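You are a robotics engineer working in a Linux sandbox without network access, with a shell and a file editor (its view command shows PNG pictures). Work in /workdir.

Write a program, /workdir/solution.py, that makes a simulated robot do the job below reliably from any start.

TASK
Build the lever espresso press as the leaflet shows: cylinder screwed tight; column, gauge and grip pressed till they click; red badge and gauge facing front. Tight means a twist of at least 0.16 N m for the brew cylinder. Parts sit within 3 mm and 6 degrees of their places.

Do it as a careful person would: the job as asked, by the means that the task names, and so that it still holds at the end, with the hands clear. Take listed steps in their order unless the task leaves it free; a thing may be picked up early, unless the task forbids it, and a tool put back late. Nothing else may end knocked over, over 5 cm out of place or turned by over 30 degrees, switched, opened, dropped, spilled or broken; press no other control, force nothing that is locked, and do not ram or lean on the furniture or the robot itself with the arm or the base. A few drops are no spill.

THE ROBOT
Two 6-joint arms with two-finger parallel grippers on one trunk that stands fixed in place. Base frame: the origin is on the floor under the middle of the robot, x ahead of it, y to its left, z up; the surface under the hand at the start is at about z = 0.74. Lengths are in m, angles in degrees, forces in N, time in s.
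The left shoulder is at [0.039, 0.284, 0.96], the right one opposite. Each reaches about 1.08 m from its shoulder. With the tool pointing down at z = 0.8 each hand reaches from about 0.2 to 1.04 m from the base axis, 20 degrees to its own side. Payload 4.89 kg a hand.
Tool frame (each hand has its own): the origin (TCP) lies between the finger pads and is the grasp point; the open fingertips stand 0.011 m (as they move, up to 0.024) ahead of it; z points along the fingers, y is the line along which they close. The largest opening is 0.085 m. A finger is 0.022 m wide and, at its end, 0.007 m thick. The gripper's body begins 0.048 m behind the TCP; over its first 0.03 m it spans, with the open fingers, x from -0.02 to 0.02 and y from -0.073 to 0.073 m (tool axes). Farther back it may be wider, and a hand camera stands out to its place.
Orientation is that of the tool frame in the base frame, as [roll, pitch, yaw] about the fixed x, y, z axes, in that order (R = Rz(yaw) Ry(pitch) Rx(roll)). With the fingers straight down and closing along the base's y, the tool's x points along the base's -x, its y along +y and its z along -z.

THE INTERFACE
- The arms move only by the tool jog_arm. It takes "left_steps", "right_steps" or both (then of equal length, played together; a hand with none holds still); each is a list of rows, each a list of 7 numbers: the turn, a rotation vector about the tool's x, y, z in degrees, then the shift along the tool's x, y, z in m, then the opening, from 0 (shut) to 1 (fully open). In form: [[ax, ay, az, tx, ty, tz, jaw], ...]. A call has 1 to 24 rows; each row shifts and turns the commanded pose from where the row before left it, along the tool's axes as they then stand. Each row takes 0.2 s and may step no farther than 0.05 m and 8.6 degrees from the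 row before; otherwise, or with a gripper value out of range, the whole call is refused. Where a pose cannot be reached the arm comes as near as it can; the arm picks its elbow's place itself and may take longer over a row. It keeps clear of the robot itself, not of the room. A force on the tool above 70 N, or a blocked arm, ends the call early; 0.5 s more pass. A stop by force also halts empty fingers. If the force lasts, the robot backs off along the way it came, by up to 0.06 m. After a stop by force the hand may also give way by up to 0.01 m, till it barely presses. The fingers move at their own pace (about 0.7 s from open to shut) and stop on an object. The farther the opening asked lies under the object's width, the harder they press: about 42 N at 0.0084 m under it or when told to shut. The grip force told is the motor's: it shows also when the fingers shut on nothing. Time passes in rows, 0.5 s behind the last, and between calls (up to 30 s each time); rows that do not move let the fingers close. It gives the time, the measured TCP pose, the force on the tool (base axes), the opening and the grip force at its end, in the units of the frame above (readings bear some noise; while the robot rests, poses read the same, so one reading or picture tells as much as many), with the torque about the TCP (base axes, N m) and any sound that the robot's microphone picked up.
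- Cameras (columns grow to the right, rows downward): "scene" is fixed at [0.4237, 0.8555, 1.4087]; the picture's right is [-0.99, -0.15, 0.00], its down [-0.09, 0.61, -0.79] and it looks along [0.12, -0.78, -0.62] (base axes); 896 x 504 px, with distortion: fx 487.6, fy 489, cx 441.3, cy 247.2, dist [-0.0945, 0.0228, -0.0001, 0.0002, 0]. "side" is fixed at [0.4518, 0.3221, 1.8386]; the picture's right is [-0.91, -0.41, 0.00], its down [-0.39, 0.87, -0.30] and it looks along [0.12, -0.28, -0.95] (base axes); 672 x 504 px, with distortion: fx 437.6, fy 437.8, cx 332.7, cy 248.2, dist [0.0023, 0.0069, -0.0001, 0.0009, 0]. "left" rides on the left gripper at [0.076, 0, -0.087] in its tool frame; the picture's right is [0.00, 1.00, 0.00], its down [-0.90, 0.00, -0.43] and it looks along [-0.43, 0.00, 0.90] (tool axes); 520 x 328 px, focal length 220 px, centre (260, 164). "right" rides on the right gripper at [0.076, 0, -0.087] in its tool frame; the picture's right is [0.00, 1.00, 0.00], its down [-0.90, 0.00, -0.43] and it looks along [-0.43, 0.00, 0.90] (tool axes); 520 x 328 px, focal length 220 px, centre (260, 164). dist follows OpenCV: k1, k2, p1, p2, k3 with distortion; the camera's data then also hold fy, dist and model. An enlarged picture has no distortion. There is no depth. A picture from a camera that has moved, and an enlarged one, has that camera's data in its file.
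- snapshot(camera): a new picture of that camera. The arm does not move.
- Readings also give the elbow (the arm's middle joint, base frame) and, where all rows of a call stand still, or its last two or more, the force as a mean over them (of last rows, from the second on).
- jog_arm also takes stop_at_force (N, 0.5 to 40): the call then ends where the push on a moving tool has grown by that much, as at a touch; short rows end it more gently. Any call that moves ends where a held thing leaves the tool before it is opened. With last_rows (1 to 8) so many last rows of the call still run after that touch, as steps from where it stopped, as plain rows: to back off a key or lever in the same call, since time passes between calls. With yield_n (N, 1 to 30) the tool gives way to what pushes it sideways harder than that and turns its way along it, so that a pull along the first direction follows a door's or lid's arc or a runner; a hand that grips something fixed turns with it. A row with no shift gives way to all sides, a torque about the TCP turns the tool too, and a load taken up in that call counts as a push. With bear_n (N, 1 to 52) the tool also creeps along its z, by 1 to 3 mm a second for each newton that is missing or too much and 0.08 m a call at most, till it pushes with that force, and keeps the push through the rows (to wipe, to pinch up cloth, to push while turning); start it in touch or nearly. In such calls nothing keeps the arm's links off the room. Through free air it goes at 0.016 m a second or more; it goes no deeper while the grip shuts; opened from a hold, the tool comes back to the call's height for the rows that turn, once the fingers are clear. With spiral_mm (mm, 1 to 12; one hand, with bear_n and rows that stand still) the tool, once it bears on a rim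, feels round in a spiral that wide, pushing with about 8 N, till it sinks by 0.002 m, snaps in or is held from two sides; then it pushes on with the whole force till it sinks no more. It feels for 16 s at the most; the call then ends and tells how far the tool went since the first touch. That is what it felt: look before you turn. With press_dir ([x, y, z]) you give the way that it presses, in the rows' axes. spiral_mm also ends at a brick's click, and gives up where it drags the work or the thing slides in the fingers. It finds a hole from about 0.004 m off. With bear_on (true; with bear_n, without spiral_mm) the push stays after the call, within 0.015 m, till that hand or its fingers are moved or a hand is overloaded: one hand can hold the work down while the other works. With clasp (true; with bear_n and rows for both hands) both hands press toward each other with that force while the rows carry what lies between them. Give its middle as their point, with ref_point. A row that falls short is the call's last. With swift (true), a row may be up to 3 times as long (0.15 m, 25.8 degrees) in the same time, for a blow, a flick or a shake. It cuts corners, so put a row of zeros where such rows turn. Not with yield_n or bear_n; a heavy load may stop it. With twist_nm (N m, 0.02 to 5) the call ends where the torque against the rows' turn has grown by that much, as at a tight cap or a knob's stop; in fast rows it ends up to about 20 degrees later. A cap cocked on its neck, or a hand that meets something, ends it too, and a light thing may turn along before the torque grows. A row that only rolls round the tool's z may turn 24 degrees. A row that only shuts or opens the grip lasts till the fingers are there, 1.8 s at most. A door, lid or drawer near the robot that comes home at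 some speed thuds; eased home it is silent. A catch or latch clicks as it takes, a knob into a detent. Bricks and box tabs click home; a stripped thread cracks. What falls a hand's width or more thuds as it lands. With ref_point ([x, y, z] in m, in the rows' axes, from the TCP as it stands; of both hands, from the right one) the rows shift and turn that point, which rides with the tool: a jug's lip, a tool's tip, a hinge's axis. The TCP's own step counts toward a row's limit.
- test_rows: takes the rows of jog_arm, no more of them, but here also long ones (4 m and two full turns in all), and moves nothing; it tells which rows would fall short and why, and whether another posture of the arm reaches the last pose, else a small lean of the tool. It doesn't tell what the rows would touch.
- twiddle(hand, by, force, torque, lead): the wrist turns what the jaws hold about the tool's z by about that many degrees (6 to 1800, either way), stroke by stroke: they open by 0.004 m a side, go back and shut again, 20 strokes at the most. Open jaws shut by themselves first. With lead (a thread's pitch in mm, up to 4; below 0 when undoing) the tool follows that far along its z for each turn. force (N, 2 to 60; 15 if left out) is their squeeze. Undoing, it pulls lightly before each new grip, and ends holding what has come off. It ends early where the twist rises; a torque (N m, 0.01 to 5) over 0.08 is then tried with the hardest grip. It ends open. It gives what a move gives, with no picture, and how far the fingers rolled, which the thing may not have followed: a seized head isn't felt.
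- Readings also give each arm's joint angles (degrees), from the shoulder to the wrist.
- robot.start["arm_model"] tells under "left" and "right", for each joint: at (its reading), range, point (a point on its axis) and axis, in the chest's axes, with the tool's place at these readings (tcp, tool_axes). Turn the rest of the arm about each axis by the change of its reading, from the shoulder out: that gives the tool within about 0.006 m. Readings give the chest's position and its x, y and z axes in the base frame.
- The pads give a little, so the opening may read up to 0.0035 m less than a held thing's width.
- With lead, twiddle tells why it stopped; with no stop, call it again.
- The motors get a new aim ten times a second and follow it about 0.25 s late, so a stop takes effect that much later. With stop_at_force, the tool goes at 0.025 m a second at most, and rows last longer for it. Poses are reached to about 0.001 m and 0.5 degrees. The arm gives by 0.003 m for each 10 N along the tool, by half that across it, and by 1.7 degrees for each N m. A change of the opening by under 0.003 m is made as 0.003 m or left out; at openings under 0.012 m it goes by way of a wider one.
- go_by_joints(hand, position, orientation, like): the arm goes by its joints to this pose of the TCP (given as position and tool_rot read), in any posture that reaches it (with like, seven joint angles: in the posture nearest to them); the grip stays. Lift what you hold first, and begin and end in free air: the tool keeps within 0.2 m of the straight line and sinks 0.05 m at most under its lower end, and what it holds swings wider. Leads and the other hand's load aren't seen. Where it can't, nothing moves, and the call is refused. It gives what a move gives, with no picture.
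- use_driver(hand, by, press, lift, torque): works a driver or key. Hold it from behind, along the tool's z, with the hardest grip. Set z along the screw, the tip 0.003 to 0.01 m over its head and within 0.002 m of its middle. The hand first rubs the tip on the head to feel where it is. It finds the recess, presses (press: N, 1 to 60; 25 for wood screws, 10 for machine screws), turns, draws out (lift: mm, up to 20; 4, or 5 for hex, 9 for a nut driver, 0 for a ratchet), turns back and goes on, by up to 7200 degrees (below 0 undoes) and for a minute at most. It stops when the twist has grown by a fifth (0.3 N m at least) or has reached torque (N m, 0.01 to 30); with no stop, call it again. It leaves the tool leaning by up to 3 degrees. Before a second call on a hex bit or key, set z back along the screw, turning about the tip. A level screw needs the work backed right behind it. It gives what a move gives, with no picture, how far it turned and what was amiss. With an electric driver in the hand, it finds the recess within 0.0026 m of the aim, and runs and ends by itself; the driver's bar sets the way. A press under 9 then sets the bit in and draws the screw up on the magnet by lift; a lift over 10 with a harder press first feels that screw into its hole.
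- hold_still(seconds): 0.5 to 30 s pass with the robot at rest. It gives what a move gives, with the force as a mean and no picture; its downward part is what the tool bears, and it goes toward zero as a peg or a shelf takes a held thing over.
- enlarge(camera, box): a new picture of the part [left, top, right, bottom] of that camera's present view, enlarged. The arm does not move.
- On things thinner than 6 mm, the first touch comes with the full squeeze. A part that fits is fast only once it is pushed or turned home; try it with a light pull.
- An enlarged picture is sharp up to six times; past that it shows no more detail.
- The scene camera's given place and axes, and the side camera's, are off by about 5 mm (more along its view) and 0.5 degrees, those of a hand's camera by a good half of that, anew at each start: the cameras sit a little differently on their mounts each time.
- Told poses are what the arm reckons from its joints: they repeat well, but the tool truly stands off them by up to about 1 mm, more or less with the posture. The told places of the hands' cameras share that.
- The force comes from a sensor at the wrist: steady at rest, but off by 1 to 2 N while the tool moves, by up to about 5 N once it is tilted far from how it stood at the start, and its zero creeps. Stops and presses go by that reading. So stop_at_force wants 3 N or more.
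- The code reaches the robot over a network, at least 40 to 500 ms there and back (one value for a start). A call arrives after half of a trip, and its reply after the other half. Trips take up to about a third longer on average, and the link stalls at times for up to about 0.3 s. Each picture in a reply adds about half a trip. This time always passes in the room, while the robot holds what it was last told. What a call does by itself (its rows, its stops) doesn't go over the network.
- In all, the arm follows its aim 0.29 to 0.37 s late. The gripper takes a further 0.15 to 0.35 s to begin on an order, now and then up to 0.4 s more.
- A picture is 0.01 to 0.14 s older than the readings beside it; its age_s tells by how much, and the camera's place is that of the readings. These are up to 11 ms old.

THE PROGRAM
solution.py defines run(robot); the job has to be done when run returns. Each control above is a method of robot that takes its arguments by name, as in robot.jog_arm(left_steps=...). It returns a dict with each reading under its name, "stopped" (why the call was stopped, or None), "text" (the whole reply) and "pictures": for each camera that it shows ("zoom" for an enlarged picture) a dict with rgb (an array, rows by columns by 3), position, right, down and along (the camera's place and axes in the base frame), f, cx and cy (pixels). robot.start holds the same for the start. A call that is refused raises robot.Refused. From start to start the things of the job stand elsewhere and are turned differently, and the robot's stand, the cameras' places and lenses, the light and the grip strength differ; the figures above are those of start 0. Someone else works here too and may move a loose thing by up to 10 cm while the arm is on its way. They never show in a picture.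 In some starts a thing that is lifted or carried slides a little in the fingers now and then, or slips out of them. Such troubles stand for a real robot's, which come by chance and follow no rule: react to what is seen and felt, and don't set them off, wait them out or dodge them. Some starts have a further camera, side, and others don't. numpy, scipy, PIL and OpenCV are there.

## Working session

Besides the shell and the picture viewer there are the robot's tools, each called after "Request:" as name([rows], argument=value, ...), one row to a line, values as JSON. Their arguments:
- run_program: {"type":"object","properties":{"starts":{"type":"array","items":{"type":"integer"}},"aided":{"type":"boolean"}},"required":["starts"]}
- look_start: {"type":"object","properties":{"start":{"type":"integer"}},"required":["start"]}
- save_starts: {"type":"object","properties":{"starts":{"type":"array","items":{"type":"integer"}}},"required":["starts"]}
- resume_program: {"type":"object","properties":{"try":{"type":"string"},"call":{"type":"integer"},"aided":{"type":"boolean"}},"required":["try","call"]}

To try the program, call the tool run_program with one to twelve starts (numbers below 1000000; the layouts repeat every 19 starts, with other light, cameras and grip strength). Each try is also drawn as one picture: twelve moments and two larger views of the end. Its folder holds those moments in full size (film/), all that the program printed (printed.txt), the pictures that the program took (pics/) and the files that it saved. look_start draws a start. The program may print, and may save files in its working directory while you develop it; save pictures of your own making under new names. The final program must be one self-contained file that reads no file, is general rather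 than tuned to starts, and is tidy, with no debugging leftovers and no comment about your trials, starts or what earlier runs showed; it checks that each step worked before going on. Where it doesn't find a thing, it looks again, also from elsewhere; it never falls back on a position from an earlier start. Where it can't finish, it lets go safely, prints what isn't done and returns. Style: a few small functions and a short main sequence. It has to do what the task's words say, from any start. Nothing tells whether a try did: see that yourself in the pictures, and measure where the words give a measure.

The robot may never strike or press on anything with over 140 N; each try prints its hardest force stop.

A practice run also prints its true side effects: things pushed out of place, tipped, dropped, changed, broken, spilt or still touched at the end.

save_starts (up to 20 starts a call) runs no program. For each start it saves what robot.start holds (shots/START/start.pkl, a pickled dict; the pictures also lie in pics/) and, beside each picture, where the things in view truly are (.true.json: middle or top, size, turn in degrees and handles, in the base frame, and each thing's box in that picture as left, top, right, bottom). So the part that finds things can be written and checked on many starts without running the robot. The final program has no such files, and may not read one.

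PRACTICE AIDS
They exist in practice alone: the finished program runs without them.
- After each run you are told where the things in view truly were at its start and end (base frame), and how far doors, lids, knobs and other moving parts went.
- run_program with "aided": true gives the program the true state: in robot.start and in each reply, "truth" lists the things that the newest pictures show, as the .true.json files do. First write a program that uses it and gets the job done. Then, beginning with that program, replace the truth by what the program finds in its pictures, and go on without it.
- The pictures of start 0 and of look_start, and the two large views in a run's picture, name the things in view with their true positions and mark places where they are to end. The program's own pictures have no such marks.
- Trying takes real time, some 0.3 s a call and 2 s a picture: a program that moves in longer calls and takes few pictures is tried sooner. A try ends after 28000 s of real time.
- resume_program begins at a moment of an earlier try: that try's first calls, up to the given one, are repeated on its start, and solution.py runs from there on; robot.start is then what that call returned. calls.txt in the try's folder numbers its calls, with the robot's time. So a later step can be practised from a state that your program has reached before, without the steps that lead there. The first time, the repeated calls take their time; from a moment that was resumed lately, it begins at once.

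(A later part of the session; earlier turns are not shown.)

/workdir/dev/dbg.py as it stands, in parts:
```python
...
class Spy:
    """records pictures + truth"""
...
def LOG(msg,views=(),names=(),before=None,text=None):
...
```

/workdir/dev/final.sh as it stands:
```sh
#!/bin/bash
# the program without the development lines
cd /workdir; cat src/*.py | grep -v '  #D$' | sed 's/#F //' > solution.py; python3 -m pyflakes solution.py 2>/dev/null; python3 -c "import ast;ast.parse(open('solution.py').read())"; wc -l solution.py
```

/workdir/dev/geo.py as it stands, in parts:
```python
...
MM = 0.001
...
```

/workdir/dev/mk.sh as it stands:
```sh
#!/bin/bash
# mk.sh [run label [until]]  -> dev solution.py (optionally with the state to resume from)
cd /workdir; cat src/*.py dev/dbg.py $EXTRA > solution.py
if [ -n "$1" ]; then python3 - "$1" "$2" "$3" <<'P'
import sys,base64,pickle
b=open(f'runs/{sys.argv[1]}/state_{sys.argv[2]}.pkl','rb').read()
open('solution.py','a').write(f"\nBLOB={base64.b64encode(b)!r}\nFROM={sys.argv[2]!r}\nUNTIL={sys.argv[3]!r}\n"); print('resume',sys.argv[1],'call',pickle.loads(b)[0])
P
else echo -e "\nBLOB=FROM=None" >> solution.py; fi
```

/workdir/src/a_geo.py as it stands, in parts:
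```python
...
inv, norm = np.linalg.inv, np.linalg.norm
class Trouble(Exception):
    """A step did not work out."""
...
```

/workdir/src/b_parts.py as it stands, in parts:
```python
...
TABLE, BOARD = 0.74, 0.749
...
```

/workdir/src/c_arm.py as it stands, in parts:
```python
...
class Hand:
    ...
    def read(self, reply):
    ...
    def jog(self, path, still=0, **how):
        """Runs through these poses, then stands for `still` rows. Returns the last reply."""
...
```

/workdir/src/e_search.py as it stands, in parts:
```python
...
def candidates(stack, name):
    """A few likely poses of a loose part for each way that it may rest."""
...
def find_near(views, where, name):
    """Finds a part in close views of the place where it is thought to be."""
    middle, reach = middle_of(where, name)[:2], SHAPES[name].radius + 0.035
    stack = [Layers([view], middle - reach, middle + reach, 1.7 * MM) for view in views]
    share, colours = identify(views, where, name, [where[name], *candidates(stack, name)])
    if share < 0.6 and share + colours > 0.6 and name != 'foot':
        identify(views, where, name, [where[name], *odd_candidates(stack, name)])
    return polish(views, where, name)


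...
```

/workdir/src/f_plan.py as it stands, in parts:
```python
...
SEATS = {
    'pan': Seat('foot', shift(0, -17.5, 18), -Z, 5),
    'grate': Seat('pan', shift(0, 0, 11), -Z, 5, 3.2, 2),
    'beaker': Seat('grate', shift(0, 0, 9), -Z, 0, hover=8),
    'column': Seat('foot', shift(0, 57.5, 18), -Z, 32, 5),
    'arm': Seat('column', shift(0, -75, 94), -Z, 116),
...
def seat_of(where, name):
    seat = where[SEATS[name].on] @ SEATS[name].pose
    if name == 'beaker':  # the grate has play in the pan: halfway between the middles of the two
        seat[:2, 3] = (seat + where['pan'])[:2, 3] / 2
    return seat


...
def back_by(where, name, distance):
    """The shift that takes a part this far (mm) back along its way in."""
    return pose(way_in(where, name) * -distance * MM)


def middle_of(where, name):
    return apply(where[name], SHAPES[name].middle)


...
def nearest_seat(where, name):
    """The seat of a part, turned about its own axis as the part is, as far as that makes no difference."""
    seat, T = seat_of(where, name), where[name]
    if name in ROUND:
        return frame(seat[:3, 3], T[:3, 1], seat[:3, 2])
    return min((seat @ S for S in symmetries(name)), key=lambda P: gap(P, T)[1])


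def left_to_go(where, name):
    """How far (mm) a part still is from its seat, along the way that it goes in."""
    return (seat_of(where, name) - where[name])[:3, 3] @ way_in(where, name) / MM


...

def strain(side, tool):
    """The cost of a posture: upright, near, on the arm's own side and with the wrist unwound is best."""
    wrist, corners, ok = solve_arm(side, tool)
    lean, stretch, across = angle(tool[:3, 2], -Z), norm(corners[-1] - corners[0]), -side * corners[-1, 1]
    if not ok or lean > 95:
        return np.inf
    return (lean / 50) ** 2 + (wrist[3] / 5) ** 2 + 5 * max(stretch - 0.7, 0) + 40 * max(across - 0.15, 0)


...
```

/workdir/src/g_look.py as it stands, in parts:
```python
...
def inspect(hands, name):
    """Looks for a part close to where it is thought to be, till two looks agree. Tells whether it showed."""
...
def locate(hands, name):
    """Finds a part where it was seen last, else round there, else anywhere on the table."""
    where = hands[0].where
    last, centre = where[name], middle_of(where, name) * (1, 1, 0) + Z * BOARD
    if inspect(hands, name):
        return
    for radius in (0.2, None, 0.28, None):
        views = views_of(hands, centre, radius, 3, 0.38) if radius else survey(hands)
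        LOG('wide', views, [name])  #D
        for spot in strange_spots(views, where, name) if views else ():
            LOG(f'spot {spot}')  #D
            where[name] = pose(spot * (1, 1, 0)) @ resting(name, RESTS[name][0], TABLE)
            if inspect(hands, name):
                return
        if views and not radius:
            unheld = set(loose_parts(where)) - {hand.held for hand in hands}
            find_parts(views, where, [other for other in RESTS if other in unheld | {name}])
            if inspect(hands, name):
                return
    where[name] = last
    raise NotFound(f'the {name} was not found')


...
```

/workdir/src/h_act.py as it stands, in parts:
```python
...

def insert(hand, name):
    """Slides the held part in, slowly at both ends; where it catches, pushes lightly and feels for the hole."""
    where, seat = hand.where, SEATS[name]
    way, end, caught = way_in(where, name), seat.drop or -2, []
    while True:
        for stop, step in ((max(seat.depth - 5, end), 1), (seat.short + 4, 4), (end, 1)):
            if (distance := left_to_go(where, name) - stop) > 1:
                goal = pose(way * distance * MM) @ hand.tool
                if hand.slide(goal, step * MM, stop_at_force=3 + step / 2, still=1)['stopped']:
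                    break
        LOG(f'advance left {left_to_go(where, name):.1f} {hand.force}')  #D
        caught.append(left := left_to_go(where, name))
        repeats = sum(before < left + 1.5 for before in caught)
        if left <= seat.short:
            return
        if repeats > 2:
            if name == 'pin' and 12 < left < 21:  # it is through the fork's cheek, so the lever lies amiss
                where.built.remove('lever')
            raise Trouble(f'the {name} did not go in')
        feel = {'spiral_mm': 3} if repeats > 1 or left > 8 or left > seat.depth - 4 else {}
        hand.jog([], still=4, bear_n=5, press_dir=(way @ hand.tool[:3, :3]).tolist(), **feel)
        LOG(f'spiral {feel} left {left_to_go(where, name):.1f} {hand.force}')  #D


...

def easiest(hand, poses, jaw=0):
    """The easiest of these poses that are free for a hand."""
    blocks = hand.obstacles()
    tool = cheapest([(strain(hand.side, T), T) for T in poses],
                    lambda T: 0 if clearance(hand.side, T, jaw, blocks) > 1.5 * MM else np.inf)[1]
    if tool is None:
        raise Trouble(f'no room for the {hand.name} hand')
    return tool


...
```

Request:
resume_program(try="041_start61", call=408, aided=true)

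```text
start 61: the program ran to its end; ended at 950 s after 4 calls; force stops 0; side effects: press arm is still touched; press basket is still touched; picture: runs/043_start61/film.png
truly, at the start (base frame, m): press foot middle [0.657, 0.007, 0.765], turned -114.0 degrees; drip pan middle [0.509, 0.358, 0.757], turned 49.0 degrees; drip grate middle [0.638, 0.294, 0.753], turned 141.0 degrees; enamel beaker middle [0.54, 0.201, 0.774], turned -141.0 degrees; brew arm middle [0.797, 0.221, 0.766], turned -39.0 degrees; press basket middle [0.514, -0.175, 0.764], turned 16.0 degrees; shower plate middle [0.552, -0.241, 0.753], turned -89.0 degrees; heat sleeve middle [0.643, -0.176, 0.764], turned 172.0 degrees; piston middle [0.64, -0.244, 0.782], turned -89.0 degrees; lever middle [0.709, -0.226, 0.759], turned 1.0 degrees; hinge pin middle [0.764, -0.299, 0.758], turned -179.0 degrees; column middle [0.739, 0.362, 0.766], turned 151.0 degrees; brew cylinder middle [0.597, -0.33, 0.777], turned 131.0 degrees; pressure gauge middle [0.805, -0.357, 0.756], turned 66.0 degrees; lever grip middle [0.761, -0.178, 0.762], turned 1.0 degrees; lever board middle [0.652, -0.244, 0.749], turned -89.0 degrees
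truly, at the end (base frame, m): press foot middle [0.571, 0.035, 0.765], turned -90.0 degrees; drip pan middle [0.553, 0.035, 0.766], turned 90.0 degrees; drip grate middle [0.553, 0.035, 0.773], turned 90.0 degrees; enamel beaker middle [0.553, 0.035, 0.803], turned -161.0 degrees; brew arm middle [0.584, 0.019, 0.869], turned -89.0 degrees; press basket middle [0.553, 0.034, 0.864], turned -90.0 degrees; shower plate middle [0.552, -0.241, 0.753], turned -89.0 degrees; heat sleeve middle [0.643, -0.176, 0.764], turned 172.0 degrees; piston middle [0.64, -0.244, 0.782], turned -89.0 degrees; lever middle [0.709, -0.226, 0.759], turned 1.0 degrees; hinge pin middle [0.764, -0.299, 0.758], turned -179.0 degrees; column middle [0.628, 0.035, 0.863], turned -90.0 degrees; brew cylinder middle [0.597, -0.33, 0.777], turned 131.0 degrees; pressure gauge middle [0.805, -0.357, 0.756], turned 66.0 degrees; lever grip middle [0.761, -0.178, 0.762], turned 1.0 degrees; lever board middle [0.652, -0.244, 0.749], turned -89.0 degrees
== start clock: 929.9 | right_position: [0.5528, 0.0352, 0.9078] | right_tool_rot: [-177.6, 0.2, -150.3] | right_force: [-0.1, 0.9, -0.7] | right_moment: [0.07, -0.06, 0.01] | right_grip_width: 0.0485 | right_finger_force: 42.1 | right joints allow a turn about the tool's z of: [170.0, -170.0] | stopped in row 9 (right hand): the force on the tool changed by as much as was asked; the commanded pose now lies on the row's line, as far along as the tool got
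   press foot [0.571, 0.035, 0.765] -90.0 0
   enamel beaker [0.552, 0.035, 0.803] -161.0 0
   brew arm [0.584, 0.019, 0.869] -90.0 1
   press basket [0.553, 0.034, 0.878] -93.0 1
== spiral clock: 949.3 | right_position: [0.5529, 0.0337, 0.8938] | right_tool_rot: [-178.9, 0.6, -147.1] | right_force: [2.1, 11.8, 4.0] | right_mean force: [-1.06, 0.18, 3.2] | right_moment: [0.41, -0.01, 0.12] | right_grip_width: 0.0485 | right_finger_force: 42.2 | right joints allow a turn about the tool's z of: [170.0, -170.0] | the right tool went since the first touch: [-0.0005, -0.0016, 0.0005]
   press foot [0.571, 0.035, 0.765] -90.0 0
   enamel beaker [0.553, 0.035, 0.803] -161.0 0
   brew arm [0.584, 0.019, 0.869] -89.0 0
   press basket [0.553, 0.034, 0.864] -90.0 2
```

```bash
cd /workdir && python3 - <<'EOF'
def sub(f,a,b):
    p='/workdir/src/'+f; s=open(p).read(); assert s.count(a)==1,(f,a,s.count(a)); open(p,'w').write(s.replace(a,b))
s=open('/workdir/src/h_act.py').read()
a=s.index("        feel = {'spiral_mm': 3} if"); b=s.index('def easiest(')
s=s[:a]+'''        push(hand, way, 5)
        now = left_to_go(where, name)
        LOG(f'push left {now:.1f} {hand.force}')  #D
        # A spiral would drag the press about if the part were already in, so it is only for one that has not given way.
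        if now > max(seat.short, left - 10) and (repeats > 1 or now > min(8, seat.depth - 4)):
            push(hand, way, 5, spiral_mm=3)
            LOG(f'spiral left {left_to_go(where, name):.1f} {hand.force}')  #D


def bear_down(hand):
    """Presses downward, harder and harder, till it clicks."""
    for force in (15, 28, 40, 50):
        if not hand.where.fast:
            push(hand, -Z, force)
            LOG(f'bear {force} z {hand.tool[2, 3] / MM:.1f} force {hand.force}')  #D


'''+s[b:]
open('/workdir/src/h_act.py','w').write(s)
sub('h_act.py','''def insert(hand, name):''','''def push(hand, way, force, **how):
    reply = \\
    hand.jog([], still=4, bear_n=force, press_dir=(way @ hand.tool[:3, :3]).tolist(), **how)
    if how: LOG('felt', text=reply)  #D


def insert(hand, name):''')
sub('h_act.py','''    reply = \\
    hand.jog([], still=4, bear_n=force, press_dir=(way @ hand.tool[:3, :3]).tolist(), **how)
''','''    reply = hand.jog([], still=4, bear_n=force, press_dir=(way @ hand.tool[:3, :3]).tolist(), **how)  #D
    #F hand.jog([], still=4, bear_n=force, press_dir=(way @ hand.tool[:3, :3]).tolist(), **how)
''')
sub('f_plan.py','''def strain(side, tool):''','''def part_way_in(where, name):
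    """The poses in which a part that was last near its seat may have stuck on its way in."""
    seat = SEATS.get(name)
    if not seat or seat.on not in where.built or norm((where[name] - seat_of(where, name))[:2, 3]) > 0.07:
        return []
    return [back_by(where, name, distance) @ nearest_seat(where, name) for distance in np.arange(0, seat.depth + 8, 7)]


def strain(side, tool):''')
sub('e_search.py',"[where[name], *candidates(stack, name)])","[where[name], *candidates(stack, name), *part_way_in(where, name)])")
sub('g_look.py','''    """Finds a part where it was seen last, else round there, else anywhere on the table."""
    where = hands[0].where
    last, centre = where[name], middle_of(where, name) * (1, 1, 0) + Z * BOARD
    if inspect(hands, name):
        return
''','''    """Finds a part where it was seen last, else in the mouth of its seat, else round about, else anywhere."""
    where = hands[0].where
    last, centre = where[name], middle_of(where, name) * (1, 1, 0) + Z * BOARD
    for T in [last, *part_way_in(where, name)[-1:]]:
        where[name] = T
        if inspect(hands, name):
            return
''')
EOF
cat > dev/x61.py <<'EOF'

def SETUP(hands):
    where=hands[0].where; where['basket']=nearest_seat(where,'basket')
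    for h in hands: h.read(Spy.me.robot.start); h.jaw=h.width
    global check; real=check
    def first(hands,name):
        global assemble; assemble=keep; raise Trouble('the basket does not sit right')
    global assemble; keep=assemble; assemble=first
EOF
bash dev/final.sh; python3 dev/lint.py; EXTRA=dev/x61.py bash dev/mk.sh 042_start61 basket
```

```text
1899 solution.py
long function fit 35
long function stand 30
long function meeting 27
long function plan 31
resume 042_start61 call 451
```

Request:
resume_program(try="041_start61", call=416, aided=true)

```text
start 61: the program ran to its end; ended at 2858 s after 789 calls; force stops 0; side effects: none; picture: runs/044_start61/film.png
truly, at the start (base frame, m): press foot middle [0.657, 0.007, 0.765], turned -114.0 degrees; drip pan middle [0.509, 0.358, 0.757], turned 49.0 degrees; drip grate middle [0.638, 0.294, 0.753], turned 141.0 degrees; enamel beaker middle [0.54, 0.201, 0.774], turned -141.0 degrees; brew arm middle [0.797, 0.221, 0.766], turned -39.0 degrees; press basket middle [0.514, -0.175, 0.764], turned 16.0 degrees; shower plate middle [0.552, -0.241, 0.753], turned -89.0 degrees; heat sleeve middle [0.643, -0.176, 0.764], turned 172.0 degrees; piston middle [0.64, -0.244, 0.782], turned -89.0 degrees; lever middle [0.709, -0.226, 0.759], turned 1.0 degrees; hinge pin middle [0.764, -0.299, 0.758], turned -179.0 degrees; column middle [0.739, 0.362, 0.766], turned 151.0 degrees; brew cylinder middle [0.597, -0.33, 0.777], turned 131.0 degrees; pressure gauge middle [0.805, -0.357, 0.756], turned 66.0 degrees; lever grip middle [0.761, -0.178, 0.762], turned 1.0 degrees; lever board middle [0.652, -0.244, 0.749], turned -89.0 degrees
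truly, at the end (base frame, m): press foot middle [0.574, 0.038, 0.765], turned -94.0 degrees; drip pan middle [0.557, 0.04, 0.766], turned 86.0 degrees; drip grate middle [0.557, 0.039, 0.773], turned 86.0 degrees; enamel beaker middle [0.602, 0.274, 0.774], turned -141.0 degrees; brew arm middle [0.586, 0.022, 0.869], turned -94.0 degrees; press basket middle [0.556, 0.039, 0.859], turned -92.0 degrees; shower plate middle [0.556, 0.039, 0.874], turned -72.0 degrees; heat sleeve middle [0.556, 0.04, 0.897], turned 169.0 degrees; piston middle [0.555, 0.041, 0.911], turned -68.0 degrees; lever middle [0.561, 0.041, 0.953], turned -95.0 degrees; hinge pin middle [0.63, 0.024, 0.955], turned 7.0 degrees; column middle [0.631, 0.035, 0.863], turned -94.0 degrees; brew cylinder middle [0.556, 0.04, 0.893], turned -9.0 degrees; pressure gauge middle [0.552, -0.016, 0.893], turned -94.0 degrees; lever grip middle [0.481, 0.048, 0.951], turned -95.0 degrees; frame board middle [0.646, 0.314, 0.757], turned -82.0 degrees
e way for the left hand.
[1080] review: inspect 0.55 0.57 moved [ 0.54 -0.18  0.  ] [-0.    0.   -0.03] vs truth [ 0.6  0.5 -0. ] tilt 0
[1089] review: regard 0.57 moved [-0.2  -0.1  -0.06] [ 0.4   0.1  -6.71] vs truth [0.2 0.6 0.1] tilt 1
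[1089] review: plan left(60,61)
Trouble: no free way for the left hand.
[1100] review: inspect 0.53 0.56 moved [-0.47  0.09  0.02] [ 0.   -0.    0.09] vs truth [-0.2  0.9 -0. ] tilt 0
[1114] review: regard 0.52 moved [ 0.27  0.29 -0.01] [-0.17  0.33 23.61] vs truth [0.1 0.3 0.1] tilt 1
[1114] review: plan left(60,61)
Trouble: no free way for the left hand.
[1125] review: inspect 0.56 0.58 moved [ 0.19  0.08 -0.02] [-0.    0.    0.06] vs truth [-0.2  0.8 -0. ] tilt 0
[1140] review: regard 0.53 moved [ 0.17 -0.12  0.13] [ -0.42  -0.41 -14.44] vs truth [-0.1  0.2  0.2] tilt 1
[1140] review: plan left(60,61)
[1165] review: inspect 0.77 0.47 moved [-1.51  1.36 -1.51] [  0.19   0.18 101.61] vs truth [ 0.8 -0.2 -0.1] tilt 0
[1165] review: plan left(75,75)
[1175] review: pre-grasp 0.73 moved [-1.01  1.11 -0.24] [0.11 0.22 0.  ] vs truth [ 1.   1.3 -0.3] tilt 0
[1179] review: width 51.2 of 51.5 force [ 0.9  1.9 -3.3]
Trouble: no free way for the left hand.
[1188] review: inspect 0.60 0.68 moved [ 0.59  1.07 -0.  ] [-0.    0.   -0.08] vs truth [ 0.8  0.1 -0. ] tilt 0
[1194] review: regard 0.76 moved [ 0.87 -1.17 -0.05] [-0.25 -0.32  9.01] vs truth [ 1.   0.1 -0.5] tilt 0
[1194] review: plan left(75,75)
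[1210] review: inspect 0.67 0.56 moved [-0.89 -0.04 -0.08] [ 0.04 -0.19 -5.89] vs truth [ 0.4 -0.1 -0.3] tilt 0
[1210] review: plan left(60,60)
[1214] review: pre-grasp 0.72 moved [-0.07  0.58 -0.19] [-0.27 -0.01  0.03] vs truth [ 0.4  0.4 -0.5] tilt 0
[1217] review: width 50.5 of 51.5 force [ 1.   2.4 -2. ]
Trouble: no free way for the left hand.
[1225] review: inspect 0.61 0.67 moved [-0.12 -1.26 -0.01] [ 0.   -0.   -0.12] vs truth [-0.4  0.3 -0. ] tilt 0
[1232] review: regard 0.75 moved [-0.06 -0.8   0.77] [  0.15  -0.03 -10.79] vs truth [0.5 0.1 0.3] tilt 0
[1232] review: plan left(60,60)
Trouble: no free way for the left hand.
Traceback (most recent call last):
  File "solution.py", line 1929, in run
    build_up_to(hands, ORDER[-1])
    ~~~~~~~~~~~^^^^^^^^^^^^^^^^^^
  File "solution.py", line 1889, in build_up_to
    raise Trouble(f'gave up after {len(troubles)} tries')
<run_path>.Trouble: gave up after 10 tries
Stopped: gave up after 10 tries. Not done: beaker.
[1234] == end clock 2821 cpu 295
[1234] review: plan left(60,60)
```

```bash
cd /workdir && ls src dev && wc -l src/*.py
```

```text
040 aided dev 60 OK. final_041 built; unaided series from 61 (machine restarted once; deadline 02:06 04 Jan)
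041 (final_041 unaided): 61 FAILED (basket slipped, then ended 15mm high in ring, not found x3; foot turned 4deg, beaker shifted 10mm), 62 OK (arm, plate, lever slipped), 63 OK, 64 OK (column slipped)
61: press turned during spiral (call 409), basket cocked. TODO: seat candidates in find_near/locate; react to spiral's drag report; test by resuming 041_start61 at 402/416 with state from 042_start61. dev/pm.py run a b = montage
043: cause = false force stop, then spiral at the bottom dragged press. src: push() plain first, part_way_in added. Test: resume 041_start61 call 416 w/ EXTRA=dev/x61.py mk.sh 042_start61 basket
dev:
aside.py
ba.py
ba0.pkl
ba0.py
ba1.py
base0.py
bot1.py
cand.py
col.py
dbg.py
det.py
drops.py
e1.py
e2.py
e3.py
e4.py
e5.py
fake.py
final.sh
g_act_old.py
geo.py
gt.pkl
gt.py
kin.py
lib.py
limits.py
lint.py
lowway.py
m1.py
mk.sh
mkset.py
mont.py
pert.py
plan.py
pm.py
pmodels.py
raw.py
rect.py
refit.py
seats.py
stress.py
sub.py
t.py
tr.sh
why.py
x1.py
x2.py
x3.py
x61.py

src:
a_geo.py
b_parts.py
c_arm.py
d_vision.py
e_search.py
f_plan.py
g_look.py
h_act.py
i_main.py
   188 src/a_geo.py
    88 src/b_parts.py
   240 src/c_arm.py
   193 src/d_vision.py
   358 src/e_search.py
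   327 src/f_plan.py
   134 src/g_look.py
   339 src/h_act.py
    69 src/i_main.py
  1936 total
```

```bash
cd /workdir && tail -80 runs/044_start61/printed.txt
```

```text
[877] == grip clock 1872 cpu 70
[886] grip: inspect 0.75 0.60 moved [0.11 1.35 0.78] [3.27 0.79 2.34] vs truth [ 1.1  0.5 -0.5] tilt 90
[886] grip: plan right(2,2)
[889] grip: pre-grasp 0.75 moved [-0.6   0.36 -0.07] [-0.25 -0.21  0.02] vs truth [ 0.5  0.6 -0.1] tilt 90
[896] grip: width 25.1 of 25.8 force [-1.4  0.2  0.1]
[903] grip: line up [0.71 0.73 0.57] moved [-0.23  0.43 -0.34] [ 0.55  0.1  -0.07] vs truth [-0.   0.6  0.6] tilt 92
[910] grip: line up [0.79 0.7  0.62] moved [ 0.06  0.06 -0.09] [ 0.06  0.07 -0.05] vs truth [0.6 0.3 0.6] tilt 91
[918] grip: advance left 1.8 [-2.4  0.4 -0.1]
[928] grip: squeeze left 1.9 [-3.6 -0.3  0.7] [3.2 1.8 1. ]
[929] grip: squeeze left 1.7 [-7.5  0.1  1.5] [ 6.6  2.4 -0.3]
[930] grip: squeeze left 1.7 [-10.6   0.1   2. ] [11.3 -0.3 -0.1]
[931] grip: squeeze left 1.7 [-11.7   1.4   2.4] [14.7 -0.1 -0.2]
[932] grip: squeeze left 1.7 [-14.4   1.1   2.6] [17.8 -0.1 -0.2]
[933] grip: squeeze left 1.6 [-17.    0.8   2.9] [20.  -2.7 -0.2]
[934] grip: squeeze left 1.5 [-20.5   1.6   3.1] [23.8 -2.5 -0.3]
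   [935] SOUND ['heard: snap']
[935] grip: squeeze left 0.4 [-21.7   0.9   3.5] [26.7 -2.3 -0.4]
[936] grip: relax [-10.4   0.4   1.6] [14.6 -0.3 -0.5]
[947] grip: check [0.74 0.63 0.61] moved [ 0.36 -0.22  0.47] [ 0.4   0.12 -0.72] vs truth [0.6 0.4 0.2] tilt 92
[947] == review clock 2015 cpu 78
[953] review: check [0.48 0.59] moved [ 9.5  -1.66  0.05] [ 0.   -0.   -0.26] vs truth [ 0.8  1.2 -0. ] tilt 0
[960] review: inspect 0.62 0.56 moved [ 0.68 -0.27 -0.2 ] [-0.67 -0.25  8.12] vs truth [ 0.3  0.6 -0.2] tilt 0
[960] review: plan left(60,60)
[965] review: pre-grasp 0.54 moved [-0.36  0.37  0.63] [-0.18  0.08 -0.04] vs truth [0.7 0.9 0.4] tilt 0
[970] review: width 50.8 of 51.5 force [ 1.9 -1.4  5.1]
Trouble: no free way for the left hand.
[981] review: inspect 0.57 0.61 moved [ 0.4  -0.38  0.  ] [-0.   -0.    0.45] vs truth [ 0.7  0.5 -0. ] tilt 0
[993] review: regard 0.53 moved [ 0.15 -0.68  0.23] [ -0.93  -0.01 -17.25] vs truth [-0.7  0.7  0.1] tilt 0
[993] review: plan left(60,61)
Trouble: no free way for the left hand.
[1004] review: inspect 0.56 0.60 moved [ 0.03  0.03 -0.  ] [ 0.  0. -0.] vs truth [ 0.7  0.5 -0. ] tilt 0
[1016] review: regard 0.55 moved [ 0.43  0.17 -0.18] [ 0.63 -0.5  -0.59] vs truth [-0.8  0.3 -0.1] tilt 1
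[1016] review: plan left(60,60)
Trouble: no free way for the left hand.
[1027] review: inspect 0.56 0.59 moved [-0.13 -0.1  -0.01] [-0.    0.   -0.01] vs truth [ 0.6  0.6 -0. ] tilt 0
[1039] review: regard 0.57 moved [-0.06  0.18  0.06] [ 0.07  0.51 -9.29] vs truth [ 0.4  0.2 -0. ] tilt 1
[1039] review: plan left(60,60)
Trouble: no free way for the left hand.
[1050] review: inspect 0.54 0.60 moved [-0.42  0.19  0.  ] [ 0.   -0.    0.01] vs truth [ 0.8  1.  -0. ] tilt 0
[1065] review: regard 0.53 moved [ 0.03 -0.38  0.15] [ -0.9   -0.82 -16.43] vs truth [0.1 0.4 0.2] tilt 1
[1065] review: plan left(60,61)
Trouble: no free way for the left hand.
[1080] review: inspect 0.55 0.57 moved [ 0.54 -0.18  0.  ] [-0.    0.   -0.03] vs truth [ 0.6  0.5 -0. ] tilt 0
[1089] review: regard 0.57 moved [-0.2  -0.1  -0.06] [ 0.4   0.1  -6.71] vs truth [0.2 0.6 0.1] tilt 1
[1089] review: plan left(60,61)
Trouble: no free way for the left hand.
[1100] review: inspect 0.53 0.56 moved [-0.47  0.09  0.02] [ 0.   -0.    0.09] vs truth [-0.2  0.9 -0. ] tilt 0
[1114] review: regard 0.52 moved [ 0.27  0.29 -0.01] [-0.17  0.33 23.61] vs truth [0.1 0.3 0.1] tilt 1
[1114] review: plan left(60,61)
Trouble: no free way for the left hand.
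[1125] review: inspect 0.56 0.58 moved [ 0.19  0.08 -0.02] [-0.    0.    0.06] vs truth [-0.2  0.8 -0. ] tilt 0
[1140] review: regard 0.53 moved [ 0.17 -0.12  0.13] [ -0.42  -0.41 -14.44] vs truth [-0.1  0.2  0.2] tilt 1
[1140] review: plan left(60,61)
[1165] review: inspect 0.77 0.47 moved [-1.51  1.36 -1.51] [  0.19   0.18 101.61] vs truth [ 0.8 -0.2 -0.1] tilt 0
[1165] review: plan left(75,75)
[1175] review: pre-grasp 0.73 moved [-1.01  1.11 -0.24] [0.11 0.22 0.  ] vs truth [ 1.   1.3 -0.3] tilt 0
[1179] review: width 51.2 of 51.5 force [ 0.9  1.9 -3.3]
Trouble: no free way for the left hand.
[1188] review: inspect 0.60 0.68 moved [ 0.59  1.07 -0.  ] [-0.    0.   -0.08] vs truth [ 0.8  0.1 -0. ] tilt 0
[1194] review: regard 0.76 moved [ 0.87 -1.17 -0.05] [-0.25 -0.32  9.01] vs truth [ 1.   0.1 -0.5] tilt 0
[1194] review: plan left(75,75)
[1210] review: inspect 0.67 0.56 moved [-0.89 -0.04 -0.08] [ 0.04 -0.19 -5.89] vs truth [ 0.4 -0.1 -0.3] tilt 0
[1210] review: plan left(60,60)
[1214] review: pre-grasp 0.72 moved [-0.07  0.58 -0.19] [-0.27 -0.01  0.03] vs truth [ 0.4  0.4 -0.5] tilt 0
[1217] review: width 50.5 of 51.5 force [ 1.   2.4 -2. ]
Trouble: no free way for the left hand.
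[1225] review: inspect 0.61 0.67 moved [-0.12 -1.26 -0.01] [ 0.   -0.   -0.12] vs truth [-0.4  0.3 -0. ] tilt 0
[1232] review: regard 0.75 moved [-0.06 -0.8   0.77] [  0.15  -0.03 -10.79] vs truth [0.5 0.1 0.3] tilt 0
[1232] review: plan left(60,60)
Trouble: no free way for the left hand.
Traceback (most recent call last):
  File "solution.py", line 1929, in run
    build_up_to(hands, ORDER[-1])
    ~~~~~~~~~~~^^^^^^^^^^^^^^^^^^
  File "solution.py", line 1889, in build_up_to
    raise Trouble(f'gave up after {len(troubles)} tries')
<run_path>.Trouble: gave up after 10 tries
Stopped: gave up after 10 tries. Not done: beaker.
[1234] == end clock 2821 cpu 295
[1234] review: plan left(60,60)
```

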